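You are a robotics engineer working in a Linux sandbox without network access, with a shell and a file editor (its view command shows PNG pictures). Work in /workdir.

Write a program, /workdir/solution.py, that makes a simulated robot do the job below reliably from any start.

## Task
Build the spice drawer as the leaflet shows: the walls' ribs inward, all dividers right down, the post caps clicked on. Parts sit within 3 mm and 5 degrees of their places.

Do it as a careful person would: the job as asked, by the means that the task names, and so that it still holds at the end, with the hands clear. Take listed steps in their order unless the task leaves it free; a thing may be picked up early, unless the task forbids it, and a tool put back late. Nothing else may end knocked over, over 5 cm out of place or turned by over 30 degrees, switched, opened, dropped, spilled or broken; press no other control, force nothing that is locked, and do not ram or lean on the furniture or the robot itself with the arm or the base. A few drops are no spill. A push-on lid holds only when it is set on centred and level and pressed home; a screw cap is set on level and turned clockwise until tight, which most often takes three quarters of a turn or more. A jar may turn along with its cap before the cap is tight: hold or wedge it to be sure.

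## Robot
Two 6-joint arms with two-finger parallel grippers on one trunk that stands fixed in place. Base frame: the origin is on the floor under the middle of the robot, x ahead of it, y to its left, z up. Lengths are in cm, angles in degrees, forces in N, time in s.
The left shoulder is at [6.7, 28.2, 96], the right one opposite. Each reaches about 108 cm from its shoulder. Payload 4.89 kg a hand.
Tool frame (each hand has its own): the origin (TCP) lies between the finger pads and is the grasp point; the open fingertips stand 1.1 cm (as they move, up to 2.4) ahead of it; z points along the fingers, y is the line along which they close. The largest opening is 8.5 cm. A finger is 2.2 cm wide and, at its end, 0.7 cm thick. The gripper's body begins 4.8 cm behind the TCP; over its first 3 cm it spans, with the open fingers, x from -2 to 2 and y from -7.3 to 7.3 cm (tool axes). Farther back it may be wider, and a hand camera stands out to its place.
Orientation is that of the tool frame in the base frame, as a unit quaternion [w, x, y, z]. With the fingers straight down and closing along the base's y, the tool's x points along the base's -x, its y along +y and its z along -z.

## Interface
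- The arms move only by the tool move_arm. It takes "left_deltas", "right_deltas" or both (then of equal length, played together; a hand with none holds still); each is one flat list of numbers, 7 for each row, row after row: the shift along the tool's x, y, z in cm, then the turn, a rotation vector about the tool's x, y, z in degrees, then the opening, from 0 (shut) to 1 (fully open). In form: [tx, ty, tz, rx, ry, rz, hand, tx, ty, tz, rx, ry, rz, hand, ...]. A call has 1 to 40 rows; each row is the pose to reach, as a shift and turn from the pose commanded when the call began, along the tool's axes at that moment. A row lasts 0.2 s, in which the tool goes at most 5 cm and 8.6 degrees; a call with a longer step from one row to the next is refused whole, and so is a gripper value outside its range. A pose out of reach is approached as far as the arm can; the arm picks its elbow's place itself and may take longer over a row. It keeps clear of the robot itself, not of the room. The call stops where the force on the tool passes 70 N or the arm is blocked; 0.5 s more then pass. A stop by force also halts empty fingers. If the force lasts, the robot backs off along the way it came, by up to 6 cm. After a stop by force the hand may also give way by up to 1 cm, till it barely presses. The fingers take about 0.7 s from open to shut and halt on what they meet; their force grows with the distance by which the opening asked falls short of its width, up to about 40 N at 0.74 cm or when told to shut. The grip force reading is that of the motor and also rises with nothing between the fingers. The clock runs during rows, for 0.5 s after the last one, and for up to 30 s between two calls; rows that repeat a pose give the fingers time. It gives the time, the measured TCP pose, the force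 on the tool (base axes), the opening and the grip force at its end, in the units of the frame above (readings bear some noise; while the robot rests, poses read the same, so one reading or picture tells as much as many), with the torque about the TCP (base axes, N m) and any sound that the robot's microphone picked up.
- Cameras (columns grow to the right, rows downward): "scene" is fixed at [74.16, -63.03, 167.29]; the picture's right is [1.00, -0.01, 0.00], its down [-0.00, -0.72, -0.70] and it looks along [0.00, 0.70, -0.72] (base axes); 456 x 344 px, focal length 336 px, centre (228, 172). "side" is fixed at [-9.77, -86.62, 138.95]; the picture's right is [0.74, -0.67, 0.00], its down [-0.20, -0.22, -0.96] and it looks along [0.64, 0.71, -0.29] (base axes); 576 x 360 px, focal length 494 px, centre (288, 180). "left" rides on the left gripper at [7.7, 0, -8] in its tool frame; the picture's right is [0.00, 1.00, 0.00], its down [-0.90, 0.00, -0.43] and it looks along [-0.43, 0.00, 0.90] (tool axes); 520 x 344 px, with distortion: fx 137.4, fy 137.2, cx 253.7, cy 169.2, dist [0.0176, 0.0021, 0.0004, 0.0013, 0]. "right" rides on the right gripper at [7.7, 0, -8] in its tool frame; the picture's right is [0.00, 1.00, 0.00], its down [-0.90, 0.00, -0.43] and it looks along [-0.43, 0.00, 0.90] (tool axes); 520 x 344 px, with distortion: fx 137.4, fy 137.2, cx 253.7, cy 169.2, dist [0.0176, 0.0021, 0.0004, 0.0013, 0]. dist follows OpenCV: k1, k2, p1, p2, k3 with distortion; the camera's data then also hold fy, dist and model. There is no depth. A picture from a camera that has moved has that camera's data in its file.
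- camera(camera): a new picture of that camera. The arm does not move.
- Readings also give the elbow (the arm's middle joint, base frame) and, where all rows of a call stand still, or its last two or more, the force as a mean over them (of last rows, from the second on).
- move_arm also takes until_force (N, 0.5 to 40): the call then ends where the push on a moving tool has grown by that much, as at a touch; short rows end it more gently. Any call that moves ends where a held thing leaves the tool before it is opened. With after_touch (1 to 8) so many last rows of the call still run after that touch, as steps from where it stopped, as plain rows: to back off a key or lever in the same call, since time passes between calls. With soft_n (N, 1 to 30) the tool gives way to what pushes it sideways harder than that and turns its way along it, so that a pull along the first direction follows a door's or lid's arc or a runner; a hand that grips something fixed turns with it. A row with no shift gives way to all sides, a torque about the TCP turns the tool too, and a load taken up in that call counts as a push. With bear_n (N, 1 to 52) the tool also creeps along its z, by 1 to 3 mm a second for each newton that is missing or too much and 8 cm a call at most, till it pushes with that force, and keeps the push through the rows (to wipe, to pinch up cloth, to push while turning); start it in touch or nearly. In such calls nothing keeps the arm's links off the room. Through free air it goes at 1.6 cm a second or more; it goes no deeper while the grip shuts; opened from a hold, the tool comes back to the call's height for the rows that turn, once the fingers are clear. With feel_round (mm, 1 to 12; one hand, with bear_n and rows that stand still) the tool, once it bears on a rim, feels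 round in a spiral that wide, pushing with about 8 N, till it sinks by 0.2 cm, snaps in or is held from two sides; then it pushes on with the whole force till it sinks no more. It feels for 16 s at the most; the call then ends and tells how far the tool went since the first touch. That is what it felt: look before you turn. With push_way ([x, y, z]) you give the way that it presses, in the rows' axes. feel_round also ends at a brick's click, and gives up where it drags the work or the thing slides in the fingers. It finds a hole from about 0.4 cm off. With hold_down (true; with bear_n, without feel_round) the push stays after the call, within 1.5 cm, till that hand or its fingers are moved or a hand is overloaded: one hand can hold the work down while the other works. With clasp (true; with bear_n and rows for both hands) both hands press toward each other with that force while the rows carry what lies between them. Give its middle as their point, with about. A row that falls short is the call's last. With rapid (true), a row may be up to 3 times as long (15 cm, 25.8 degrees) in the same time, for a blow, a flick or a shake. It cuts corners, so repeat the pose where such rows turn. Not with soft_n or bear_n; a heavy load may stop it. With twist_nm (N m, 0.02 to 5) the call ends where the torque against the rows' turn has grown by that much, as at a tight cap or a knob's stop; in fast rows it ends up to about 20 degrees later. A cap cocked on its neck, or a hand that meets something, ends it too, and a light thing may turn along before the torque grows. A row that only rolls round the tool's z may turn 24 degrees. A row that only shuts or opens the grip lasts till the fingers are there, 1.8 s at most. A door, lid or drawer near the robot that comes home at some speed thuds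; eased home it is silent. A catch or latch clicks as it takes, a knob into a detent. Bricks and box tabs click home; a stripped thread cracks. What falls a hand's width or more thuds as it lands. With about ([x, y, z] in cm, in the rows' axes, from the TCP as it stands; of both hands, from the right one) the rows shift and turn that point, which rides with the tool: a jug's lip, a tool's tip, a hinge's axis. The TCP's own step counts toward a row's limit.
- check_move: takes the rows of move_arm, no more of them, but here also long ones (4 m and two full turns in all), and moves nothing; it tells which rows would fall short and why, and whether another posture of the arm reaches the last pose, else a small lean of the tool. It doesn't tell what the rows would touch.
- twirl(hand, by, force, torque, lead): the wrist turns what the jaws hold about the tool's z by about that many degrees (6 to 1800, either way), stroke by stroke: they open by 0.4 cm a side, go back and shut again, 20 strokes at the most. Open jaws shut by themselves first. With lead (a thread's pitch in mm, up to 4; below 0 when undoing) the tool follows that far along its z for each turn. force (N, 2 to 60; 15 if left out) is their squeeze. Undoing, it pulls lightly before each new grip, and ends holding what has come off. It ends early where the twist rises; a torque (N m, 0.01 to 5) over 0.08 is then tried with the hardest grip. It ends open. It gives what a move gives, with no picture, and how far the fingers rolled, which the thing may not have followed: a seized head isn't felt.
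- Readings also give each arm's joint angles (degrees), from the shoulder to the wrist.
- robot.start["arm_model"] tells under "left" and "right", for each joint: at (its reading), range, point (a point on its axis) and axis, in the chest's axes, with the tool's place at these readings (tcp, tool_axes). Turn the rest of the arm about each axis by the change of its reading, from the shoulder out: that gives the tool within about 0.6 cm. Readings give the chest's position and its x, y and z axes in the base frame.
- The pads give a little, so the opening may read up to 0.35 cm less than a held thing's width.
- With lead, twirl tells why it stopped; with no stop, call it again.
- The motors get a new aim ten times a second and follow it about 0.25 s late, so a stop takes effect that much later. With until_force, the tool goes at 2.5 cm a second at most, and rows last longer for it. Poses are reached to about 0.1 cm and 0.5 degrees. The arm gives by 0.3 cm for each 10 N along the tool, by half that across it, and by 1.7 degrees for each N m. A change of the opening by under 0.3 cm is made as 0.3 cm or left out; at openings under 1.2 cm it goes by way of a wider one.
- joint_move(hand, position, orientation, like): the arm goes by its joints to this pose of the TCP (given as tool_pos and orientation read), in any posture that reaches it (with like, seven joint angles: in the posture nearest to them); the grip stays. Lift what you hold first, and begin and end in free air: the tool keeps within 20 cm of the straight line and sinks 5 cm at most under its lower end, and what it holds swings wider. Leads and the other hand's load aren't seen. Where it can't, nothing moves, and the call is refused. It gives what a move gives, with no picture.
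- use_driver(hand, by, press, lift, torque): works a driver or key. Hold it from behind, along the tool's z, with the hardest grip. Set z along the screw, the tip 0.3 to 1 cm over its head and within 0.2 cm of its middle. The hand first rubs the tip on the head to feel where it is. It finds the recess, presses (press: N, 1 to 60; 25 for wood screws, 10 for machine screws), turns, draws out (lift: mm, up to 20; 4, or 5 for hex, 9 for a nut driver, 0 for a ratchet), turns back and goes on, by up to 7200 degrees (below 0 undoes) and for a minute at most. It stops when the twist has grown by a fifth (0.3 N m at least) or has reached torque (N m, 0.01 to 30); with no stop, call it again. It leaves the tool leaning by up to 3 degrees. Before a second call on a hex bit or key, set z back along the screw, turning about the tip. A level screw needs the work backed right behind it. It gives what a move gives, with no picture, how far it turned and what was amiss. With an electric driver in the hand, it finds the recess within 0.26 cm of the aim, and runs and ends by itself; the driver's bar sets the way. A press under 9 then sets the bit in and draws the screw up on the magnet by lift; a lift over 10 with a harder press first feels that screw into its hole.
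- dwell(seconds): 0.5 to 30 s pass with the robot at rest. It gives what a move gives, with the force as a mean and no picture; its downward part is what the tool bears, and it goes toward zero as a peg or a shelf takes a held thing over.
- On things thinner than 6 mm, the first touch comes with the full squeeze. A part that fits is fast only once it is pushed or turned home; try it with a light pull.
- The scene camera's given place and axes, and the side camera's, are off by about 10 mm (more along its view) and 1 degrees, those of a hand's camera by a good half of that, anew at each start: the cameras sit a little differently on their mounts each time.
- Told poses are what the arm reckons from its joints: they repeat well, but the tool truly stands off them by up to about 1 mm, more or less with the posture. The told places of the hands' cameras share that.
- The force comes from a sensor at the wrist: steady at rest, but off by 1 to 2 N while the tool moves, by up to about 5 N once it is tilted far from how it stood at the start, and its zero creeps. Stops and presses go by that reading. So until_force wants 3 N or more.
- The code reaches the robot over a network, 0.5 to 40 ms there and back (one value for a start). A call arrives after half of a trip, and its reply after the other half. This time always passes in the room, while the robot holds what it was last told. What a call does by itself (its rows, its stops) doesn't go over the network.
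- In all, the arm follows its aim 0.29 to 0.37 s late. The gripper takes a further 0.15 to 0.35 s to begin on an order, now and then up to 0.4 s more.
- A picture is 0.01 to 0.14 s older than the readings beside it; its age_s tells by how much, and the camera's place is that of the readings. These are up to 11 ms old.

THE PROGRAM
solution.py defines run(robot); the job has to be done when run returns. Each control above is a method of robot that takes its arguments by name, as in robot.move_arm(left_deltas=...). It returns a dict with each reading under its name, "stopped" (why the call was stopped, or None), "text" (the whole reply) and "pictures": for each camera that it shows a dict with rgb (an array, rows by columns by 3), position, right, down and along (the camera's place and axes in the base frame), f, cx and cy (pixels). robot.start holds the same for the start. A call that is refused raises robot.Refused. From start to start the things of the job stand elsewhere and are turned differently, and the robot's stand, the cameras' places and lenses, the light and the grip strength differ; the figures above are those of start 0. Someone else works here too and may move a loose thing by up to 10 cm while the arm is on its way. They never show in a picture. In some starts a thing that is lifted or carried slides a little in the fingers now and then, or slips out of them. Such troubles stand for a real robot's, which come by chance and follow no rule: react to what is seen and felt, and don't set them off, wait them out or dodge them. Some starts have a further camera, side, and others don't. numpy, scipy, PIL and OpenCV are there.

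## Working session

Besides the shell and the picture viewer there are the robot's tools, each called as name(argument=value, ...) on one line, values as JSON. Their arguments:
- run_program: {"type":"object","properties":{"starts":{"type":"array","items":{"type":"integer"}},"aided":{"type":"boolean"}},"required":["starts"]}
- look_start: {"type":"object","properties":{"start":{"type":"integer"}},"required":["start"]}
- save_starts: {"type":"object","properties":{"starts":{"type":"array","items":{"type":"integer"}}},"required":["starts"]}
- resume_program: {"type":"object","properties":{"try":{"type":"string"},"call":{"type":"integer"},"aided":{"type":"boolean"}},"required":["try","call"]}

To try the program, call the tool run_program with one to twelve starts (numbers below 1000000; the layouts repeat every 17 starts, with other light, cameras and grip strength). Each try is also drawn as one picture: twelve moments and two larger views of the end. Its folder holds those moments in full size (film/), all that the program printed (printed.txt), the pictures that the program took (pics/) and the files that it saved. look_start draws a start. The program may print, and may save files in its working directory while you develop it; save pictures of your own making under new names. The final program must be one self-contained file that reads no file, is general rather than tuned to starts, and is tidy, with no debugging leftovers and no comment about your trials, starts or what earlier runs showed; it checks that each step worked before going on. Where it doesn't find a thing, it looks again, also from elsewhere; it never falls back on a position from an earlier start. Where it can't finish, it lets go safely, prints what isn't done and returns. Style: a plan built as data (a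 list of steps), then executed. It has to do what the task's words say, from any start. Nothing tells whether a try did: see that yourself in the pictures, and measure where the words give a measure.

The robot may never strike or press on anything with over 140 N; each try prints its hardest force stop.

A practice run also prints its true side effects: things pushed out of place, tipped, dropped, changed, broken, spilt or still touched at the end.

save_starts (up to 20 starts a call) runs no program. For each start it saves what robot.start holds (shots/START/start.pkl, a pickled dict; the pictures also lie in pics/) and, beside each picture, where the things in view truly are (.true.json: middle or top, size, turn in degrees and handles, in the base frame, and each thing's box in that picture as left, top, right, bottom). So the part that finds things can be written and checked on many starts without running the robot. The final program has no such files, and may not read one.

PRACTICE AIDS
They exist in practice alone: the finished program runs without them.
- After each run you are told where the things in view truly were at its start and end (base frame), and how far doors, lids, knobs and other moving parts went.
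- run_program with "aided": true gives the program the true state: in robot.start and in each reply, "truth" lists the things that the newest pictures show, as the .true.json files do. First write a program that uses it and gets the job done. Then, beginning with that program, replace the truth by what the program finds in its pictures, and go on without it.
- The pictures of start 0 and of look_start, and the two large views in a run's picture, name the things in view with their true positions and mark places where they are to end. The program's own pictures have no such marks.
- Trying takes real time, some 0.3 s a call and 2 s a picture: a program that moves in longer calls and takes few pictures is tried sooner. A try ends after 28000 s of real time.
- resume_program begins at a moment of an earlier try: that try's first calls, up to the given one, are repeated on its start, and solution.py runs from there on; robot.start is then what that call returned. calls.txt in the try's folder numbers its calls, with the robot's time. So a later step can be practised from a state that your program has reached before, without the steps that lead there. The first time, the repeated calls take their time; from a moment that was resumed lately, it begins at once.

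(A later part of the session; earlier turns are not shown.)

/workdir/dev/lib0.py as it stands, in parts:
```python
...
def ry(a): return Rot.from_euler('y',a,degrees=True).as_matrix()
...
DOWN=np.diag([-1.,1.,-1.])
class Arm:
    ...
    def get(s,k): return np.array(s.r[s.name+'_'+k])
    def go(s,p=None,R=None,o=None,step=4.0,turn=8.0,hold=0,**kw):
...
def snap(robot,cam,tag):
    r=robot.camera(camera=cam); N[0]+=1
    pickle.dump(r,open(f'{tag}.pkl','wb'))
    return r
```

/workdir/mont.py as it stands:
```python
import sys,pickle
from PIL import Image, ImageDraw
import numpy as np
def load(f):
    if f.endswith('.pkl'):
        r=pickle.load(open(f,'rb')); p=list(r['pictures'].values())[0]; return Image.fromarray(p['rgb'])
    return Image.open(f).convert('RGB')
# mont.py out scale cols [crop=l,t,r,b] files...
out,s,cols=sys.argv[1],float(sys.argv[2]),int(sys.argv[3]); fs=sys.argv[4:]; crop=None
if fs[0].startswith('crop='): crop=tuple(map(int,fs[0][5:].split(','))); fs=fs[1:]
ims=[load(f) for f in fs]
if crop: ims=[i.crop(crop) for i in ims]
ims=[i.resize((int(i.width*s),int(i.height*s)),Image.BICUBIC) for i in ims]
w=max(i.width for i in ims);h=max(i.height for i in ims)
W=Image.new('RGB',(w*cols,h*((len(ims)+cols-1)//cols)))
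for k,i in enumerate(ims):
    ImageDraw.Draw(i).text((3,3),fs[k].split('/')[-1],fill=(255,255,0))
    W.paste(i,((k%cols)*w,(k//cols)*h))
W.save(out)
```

View /workdir/v/a.png

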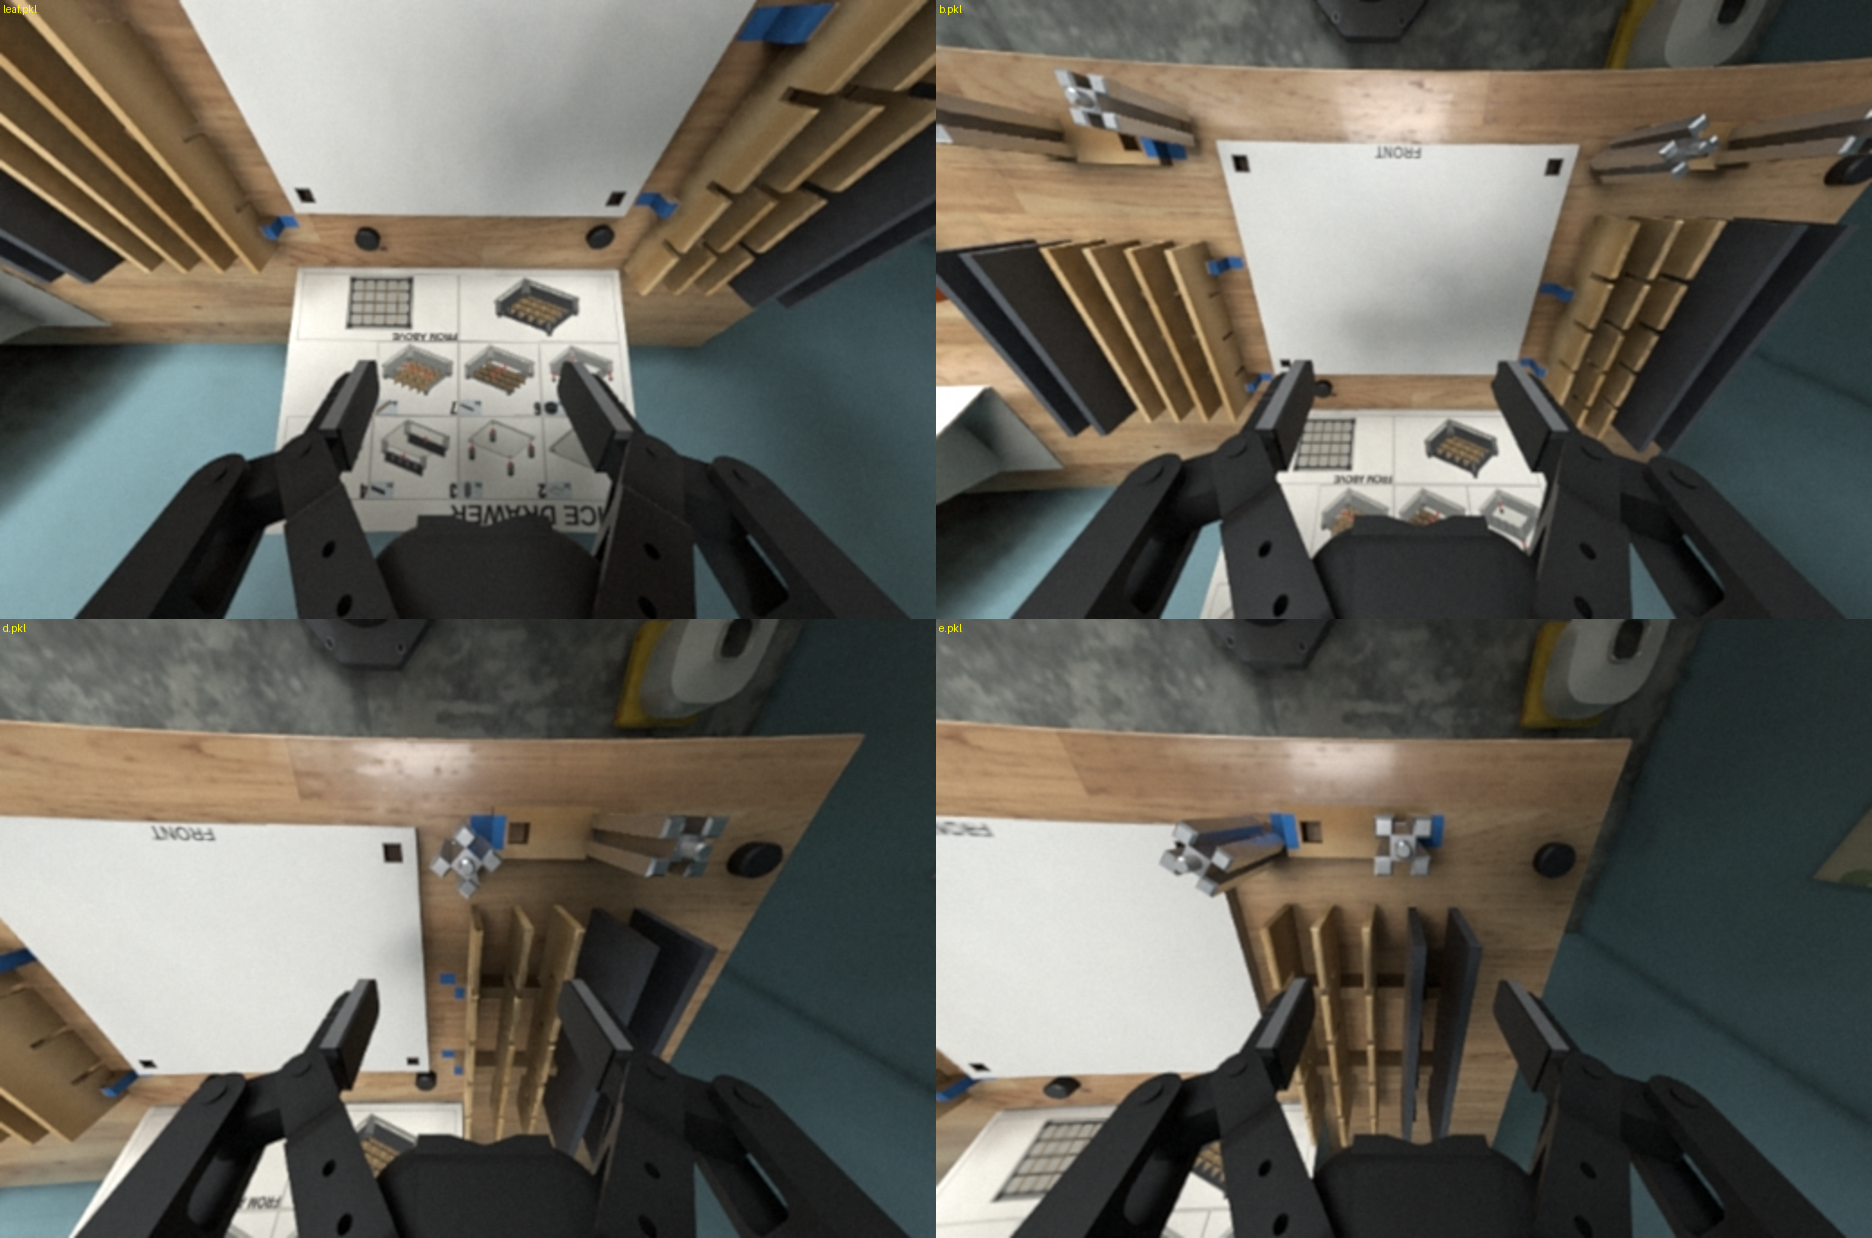

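View /workdir/v/b.png

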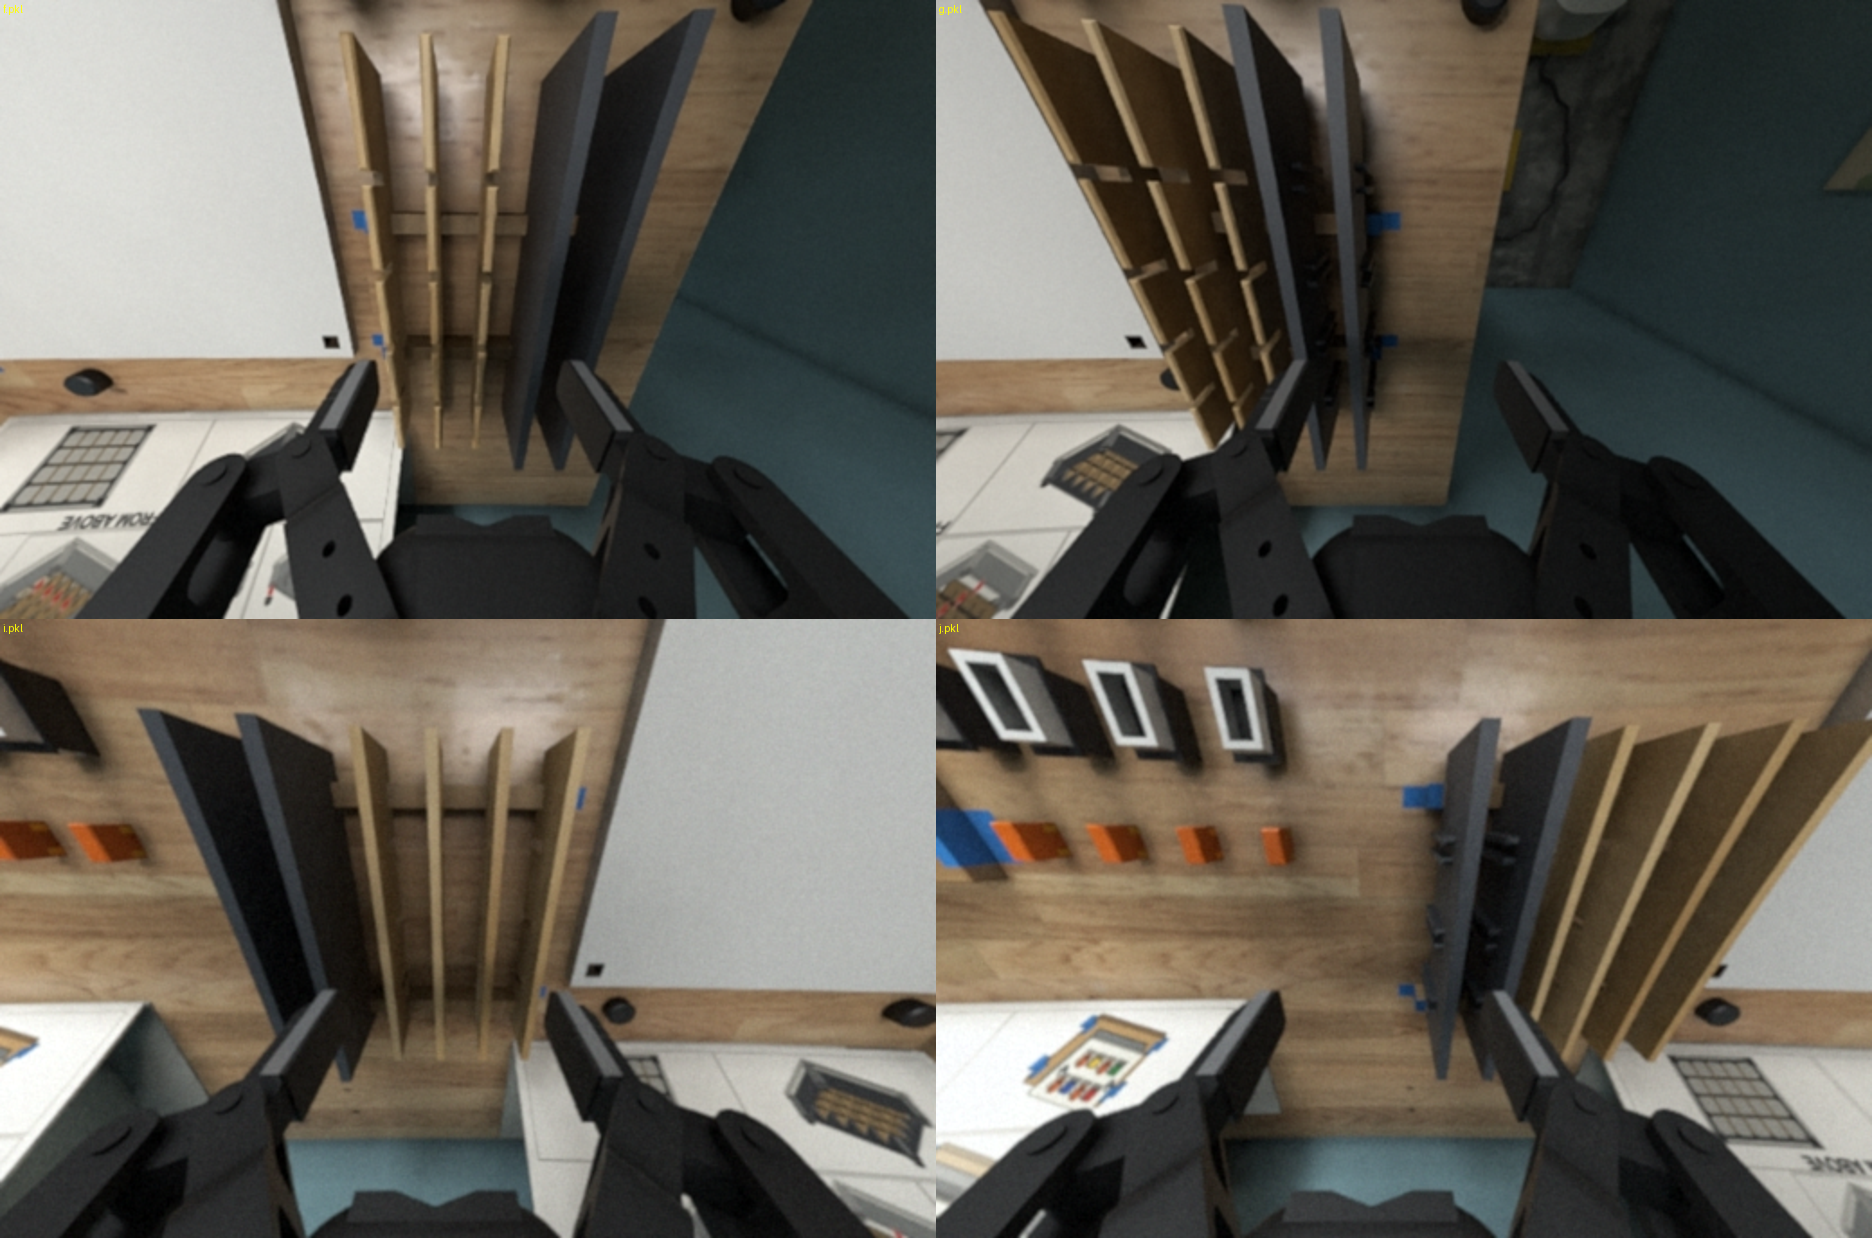

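```bash
cd /workdir; cat > dev/cam.py <<'E'
import numpy as np, pickle, json, cv2
from PIL import Image
def loadpic(f,cam=None):
    if f.endswith('.pkl'):
        r=pickle.load(open(f,'rb')); return r['pictures'][cam] if cam else list(r['pictures'].values())[0]
    p=json.load(open(f[:-4]+'.json')); p['rgb']=np.array(Image.open(f).convert('RGB')); return p
def K(p): return np.array([[p['f'],0,p['cx']],[0,p.get('fy',p['f']),p['cy']],[0,0,1.]])
def D(p): return np.array(p.get('dist',np.zeros(5)),float)
def Rm(p): return np.array([p['right'],p['down'],p['along']],float).T
def ray(p,uv):
    n=cv2.undistortPointsIter(np.array(uv,float).reshape(-1,1,2),K(p),D(p),None,None,(3,50,1e-9)).reshape(-1,2)
    d=np.c_[n,np.ones(len(n))]@Rm(p).T; return d/np.linalg.norm(d,axis=1)[:,None]
def onz(p,uv,z):
    d=ray(p,uv); o=np.array(p['position']); return o+d*((z-o[2])/d[:,2])[:,None]
def proj(p,X):
    c=(np.array(X,float).reshape(-1,3)-p['position'])@Rm(p)
    return cv2.projectPoints(c,np.zeros(3),np.zeros(3),K(p),D(p))[0].reshape(-1,2)
def tri(obs):
    A=np.zeros((3,3));b=np.zeros(3)
    for p,uv in obs:
        d=ray(p,uv)[0]; M=np.eye(3)-np.outer(d,d); A+=M; b+=M@np.array(p['position'])
    return np.linalg.solve(A,b)
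E
python3 -c "
import sys; sys.path.insert(0,'dev')
from cam import *
np.set_printoptions(precision=2,suppress=True)
b=loadpic('runs/003_start0/b.pkl'); l=loadpic('runs/003_start0/leaf.pkl')
print(onz(b,np.array([[1241-936,163],[1554-936,167],[1218-936,141],[1579-936,145]])/1.8,92.2))
print(onz(l,np.array([[304,195],[616,199],[298,216],[626,217]])/1.8,92.2))
print(onz(l,np.array([[298,268],[620,270],[700,346]])/1.8,91))
sd=loadpic('shots/0/pics/000_side.png'); sc=loadpic('shots/0/pics/000_scene.png')
print('leaf top',tri([(l,[272/1.8,532/1.8]),(sd,[160+1128/4,80+115/4])]))
print('handle end',onz(sc,[[130+800/4,80+680/4]],141),onz(sc,[[130+800/4,80+680/4]],145))
print('cab corner',[onz(sc,[[130+1015/4,80+893/4]],z) for z in (135,140,145)])
"; python3 mont.py v/a.png 2.5 1 shots/0/pics/000_side.png
```

```text
[[65.21 -6.72 92.2 ]
 [65.67 23.63 92.2 ]
 [63.46 -8.35 92.2 ]
 [63.91 25.4  92.2 ]]
[[89.4  -6.95 92.2 ]
 [89.9  23.66 92.2 ]
 [91.64 -8.64 92.2 ]
 [91.86 25.66 92.2 ]]
[[ 99.92 -13.23  91.  ]
 [100.4   29.86  91.  ]
 [120.23  54.86  91.  ]]
leaf top [115.87 -12.91 117.45]
handle end [[ 83.36 -47.19 141.  ]] [[ 81.96 -49.6  145.  ]]
cab corner [array([[ 89.39, -49.49, 135.  ]]), array([[ 87.03, -51.59, 140.  ]]), array([[ 84.68, -53.69, 145.  ]])]
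```

View /workdir/v/a.png

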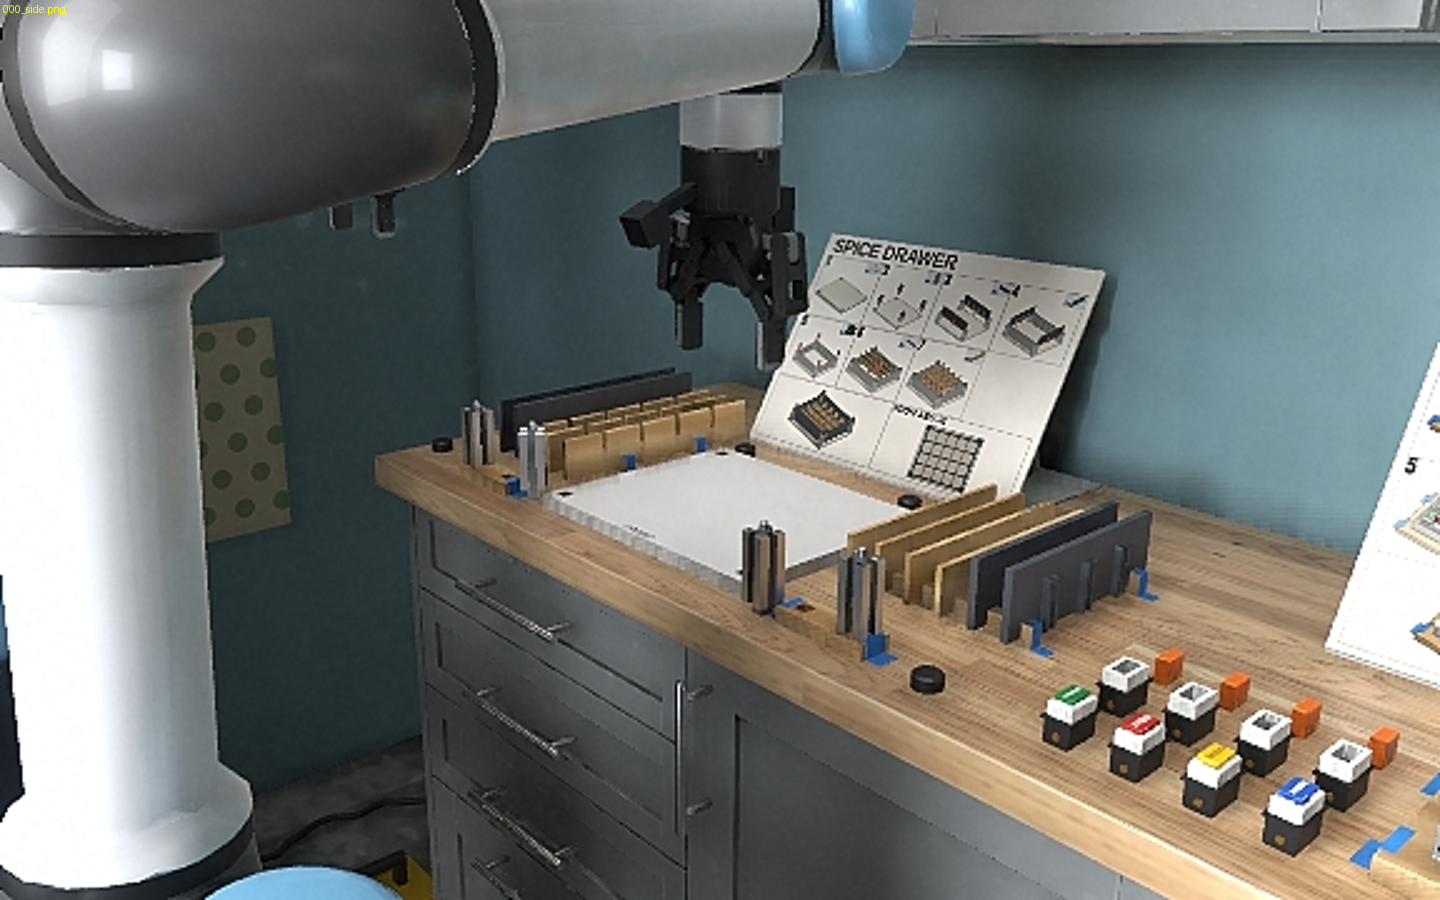

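```bash
cd /workdir; cat >> dev/lib0.py <<'E'
CAMP=np.array([7.7,0,-8.]); CAMA=np.array([-.4294,0,.9031])
def viewpose(target,dist,R,ax=CAMA):
    return np.array(target)-R@(CAMP+np.array(ax)/np.linalg.norm(ax)*dist)
E
cat dev/lib0.py > solution.py; cat >> solution.py <<'E'
def run(robot):
    L=Arm(robot,'left'); Rr=Arm(robot,'right')
    L.go([60,25,118],ry(-70)@DOWN); snap(robot,'left','cab1'); print(L.r['text'])
    L.go([65,5,112],ry(-70)@DOWN); snap(robot,'left','cab2')
    L.go([65,15,130],ry(-65)@DOWN); snap(robot,'left','cab3')
    L.go([70,10,112],ry(-50)@DOWN)
    R=ry(-55)@DOWN
    for i,(y,z) in enumerate([(20,113),(8,113),(-3,113),(20,106),(6,106),(-3,100)]):
        x=100+(z-91)*16/26.4-5.0
        r=L.go([x,y,z+2],R); print(r['stopped'],r['left_tool_pos']); snap(robot,'left',f'leaf{i}')
    L.go([80,10,110],ry(-30)@DOWN)
    L.go([60,20,110],DOWN)
    R=ry(-50)@DOWN
    L.go([55,28.4,106],R)
    L.go([58,28.4,101.5],R);snap(robot,'left','p1')
    L.go([56,36,101],R);snap(robot,'left','p2')
    L.go([55,28.4,110],R)
    L.go([55,28.4,115],DOWN)
E
```

```text
(no output)
```

run_program(starts=[0])

```text
start 0: the program ran to its end; ended at 29 s after 28 calls; force stops 0; side effects: none; picture: runs/004_start0/film.png
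truly, at the start (base frame, cm): corner post middle [64.7, 28.4, 95.5], turned -40.0 degrees; corner post middle [62.5, -12.4, 95.5], turned -6.0 degrees; corner post middle [63.8, 39.0, 95.9], turned -90.0 degrees; corner post middle [63.8, -23.0, 95.9], turned -90.0 degrees; long wall middle [84.3, 40.6, 95.1], turned 0.0 degrees; short wall middle [84.3, -28.3, 95.1], turned 180.0 degrees; long wall middle [84.3, 44.2, 95.1], turned 0.0 degrees; short wall middle [84.3, -31.9, 95.1], turned 180.0 degrees; long divider middle [84.3, 29.5, 94.1], turned 0.0 degrees; long divider middle [84.3, 33.1, 94.1], turned 0.0 degrees; long divider middle [84.3, 36.7, 94.1], turned 0.0 degrees; cross divider middle [84.3, -13.5, 94.1], turned 0.0 degrees; cross divider middle [84.3, -17.1, 94.1], turned 0.0 degrees; cross divider middle [84.3, -20.7, 94.1], turned 0.0 degrees; cross divider middle [84.3, -24.3, 94.1], turned 0.0 degrees; post cap middle [65.9, 51.6, 91.6], turned 171.0 degrees
truly, at the end (base frame, cm): corner post middle [64.7, 28.4, 95.5], turned -40.0 degrees; corner post middle [62.5, -12.4, 95.5], turned -6.0 degrees; corner post middle [63.8, 39.0, 95.9], turned -90.0 degrees; corner post middle [63.8, -23.0, 95.9], turned -90.0 degrees; long wall middle [84.3, 40.6, 95.1], turned 0.0 degrees; short wall middle [84.3, -28.3, 95.1], turned 180.0 degrees; long wall middle [84.3, 44.2, 95.1], turned 0.0 degrees; short wall middle [84.3, -31.9, 95.1], turned 180.0 degrees; long divider middle [84.3, 29.5, 94.1], turned 0.0 degrees; long divider middle [84.3, 33.1, 94.1], turned 0.0 degrees; long divider middle [84.3, 36.7, 94.1], turned 0.0 degrees; cross divider middle [84.3, -13.5, 94.1], turned 0.0 degrees; cross divider middle [84.3, -17.1, 94.1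], turned 0.0 degrees; cross divider middle [84.3, -20.7, 94.1], turned 0.0 degrees; cross divider middle [84.3, -24.3, 94.1], turned 0.0 degrees; post cap middle [65.9, 51.6, 91.6], turned 171.0 degrees
clock: 2.5
left_tool_pos: [59.97, 25.02, 118.08]
left_orientation: [0.571, 0.0, 0.821, -0.002]
left_wrist_force: [1.4, 2.8, 2.4]
left_ft_torque: [-0.23, 0.31, -0.39]
left_finger_gap: 8.51
left_finger_force: 0.0
left_joint angles: [6.3, -4.6, 0.0, 127.5, 192.5, 95.9, 2.4]
left_elbow: [2.5, 41.69, 138.4]
right_tool_pos: [53.26, -17.47, 118.39]
right_orientation: [0.0, 0.001, 1.0, -0.001]
right_wrist_force: [-0.1, -0.4, 0.1]
right_ft_torque: [0.05, -0.02, 0.01]
right_finger_gap: 8.51
right_finger_force: 0.0
right_joint angles: [12.9, 3.5, 0.0, 80.4, 83.8, 90.1, 12.9]
right_elbow: [8.41, -40.71, 138.4]
left joints allow a turn about the tool's z of: [170.0, -170.0]
chest position: [-0.02, 0.01, 96.02]
chest axes: [[1.0, 0.0, 0.0], [0.0, 1.0, 0.0], [0.0, 0.0, 1.0]]
None [107.57, 19.91, 114.88]
None [107.46, 18.92, 114.77]
None [107.3, 18.36, 114.8]
None [103.11, 41.4, 107.78]
None [103.16, 27.38, 107.74]
None [99.5, 18.38, 101.78]
```

```bash
cd /workdir/runs/004_start0; python3 - <<'E'
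import pickle
from PIL import Image
ims=[Image.fromarray(list(pickle.load(open(f+'.pkl','rb'))['pictures'].values())[0]['rgb']).rotate(180) for f in ['cab1','cab2','leaf0','leaf4','p1','p2']]
W=Image.new('RGB',(936*2,619*3))
for k,i in enumerate(ims): W.paste(i.resize((936,619),Image.BICUBIC),((k%2)*936,(k//2)*619))
W.save('../../v/a.png')
E
```

```text
(no output)
```

View /workdir/v/a.png

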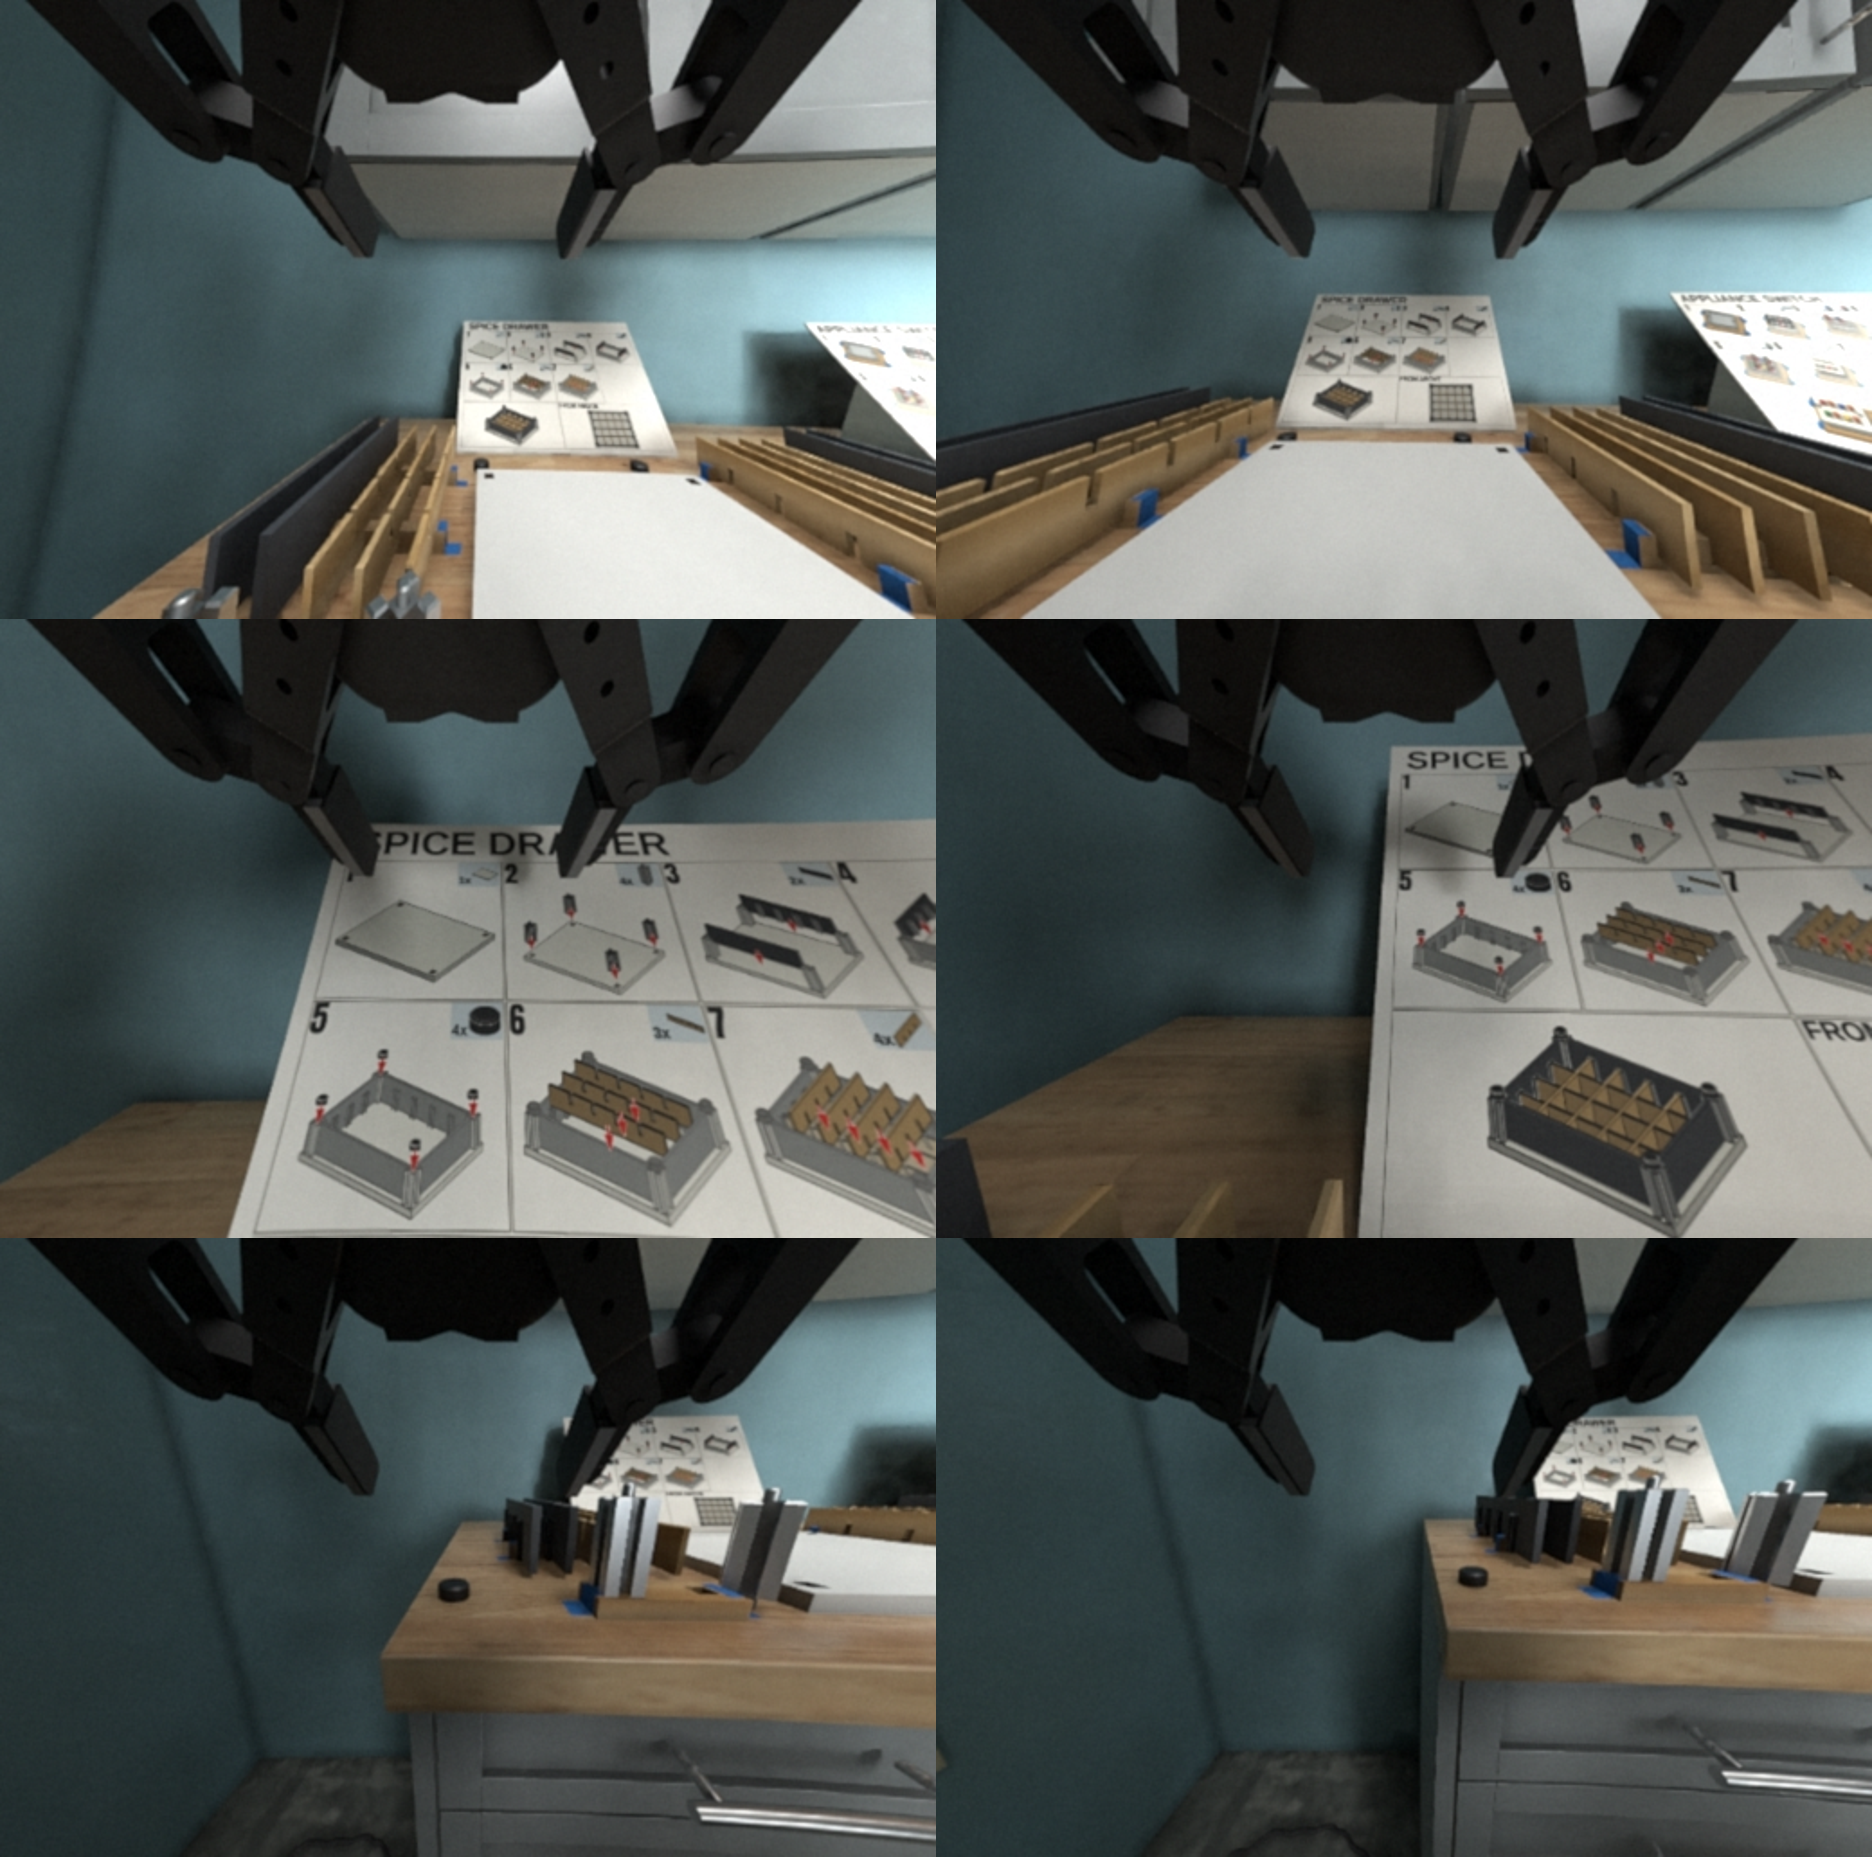

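```bash
cd /workdir; python3 -c "
import sys; sys.path.insert(0,'dev')
from cam import *
np.set_printoptions(precision=2,suppress=True)
a=loadpic('runs/004_start0/cab1.pkl'); b=loadpic('runs/004_start0/cab2.pkl')
for p,rows in ((a,(256,211)),(b,(292,227))):
    for r in rows:
        d=ray(p,[[254,r]])[0]; o=p['position']; print(o,d,[ (x,round(o[2]+(x-o[0])*d[2]/d[0],1)) for x in (85,88,90,92,120,121)])
"; python3 mont.py v/a.png 2 2 runs/004_start0/cab3.pkl runs/004_start0/cab2.pkl; python3 mont.py v/b.png 8 2 crop=140,110,240,230 runs/004_start0/p1.pkl runs/004_start0/p2.pkl
```

```text
[ 49.79  24.96 113.61] [0.8  0.   0.61] [(85, np.float64(140.4)), (88, np.float64(142.7)), (90, np.float64(144.3)), (92, np.float64(145.8)), (120, np.float64(167.1)), (121, np.float64(167.9))]
[ 49.79  24.96 113.61] [0.93 0.   0.38] [(85, np.float64(127.9)), (88, np.float64(129.1)), (90, np.float64(130.0)), (92, np.float64(130.8)), (120, np.float64(142.1)), (121, np.float64(142.5))]
[ 54.73   4.89 107.56] [0.69 0.   0.73] [(85, np.float64(139.6)), (88, np.float64(142.8)), (90, np.float64(144.9)), (92, np.float64(147.0)), (120, np.float64(176.6)), (121, np.float64(177.7))]
[ 54.73   4.89 107.56] [0.88 0.   0.47] [(85, np.float64(123.7)), (88, np.float64(125.3)), (90, np.float64(126.3)), (92, np.float64(127.4)), (120, np.float64(142.3)), (121, np.float64(142.8))]
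```

View /workdir/v/a.png

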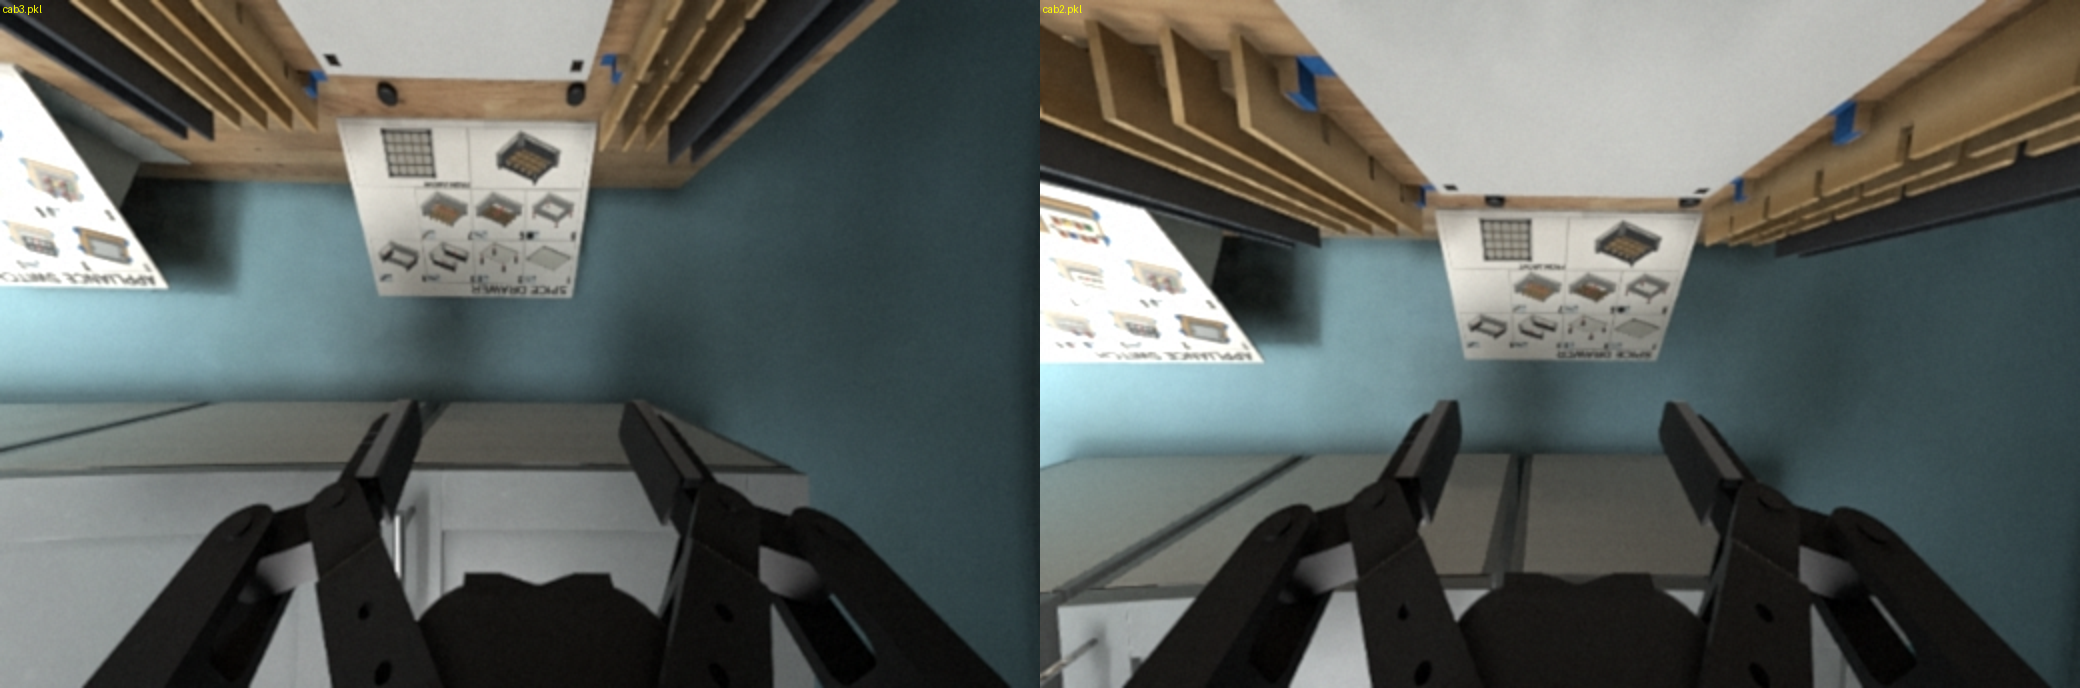

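save_starts(starts=[17,18,20,34,37,1003])

```text
shots/17: start.pkl, pics/000_scene.true.json, pics/000_right.true.json, pics/000_left.true.json, pics/000_side.true.json
shots/18: start.pkl, pics/000_scene.true.json, pics/000_right.true.json, pics/000_left.true.json, pics/000_side.true.json
shots/20: start.pkl, pics/000_scene.true.json, pics/000_right.true.json, pics/000_left.true.json, pics/000_side.true.json
shots/34: start.pkl, pics/000_scene.true.json, pics/000_right.true.json, pics/000_left.true.json, pics/000_side.true.json
shots/37: start.pkl, pics/000_scene.true.json, pics/000_right.true.json, pics/000_left.true.json, pics/000_side.true.json
shots/1003: start.pkl, pics/000_scene.true.json, pics/000_right.true.json, pics/000_left.true.json, pics/000_side.true.json
```

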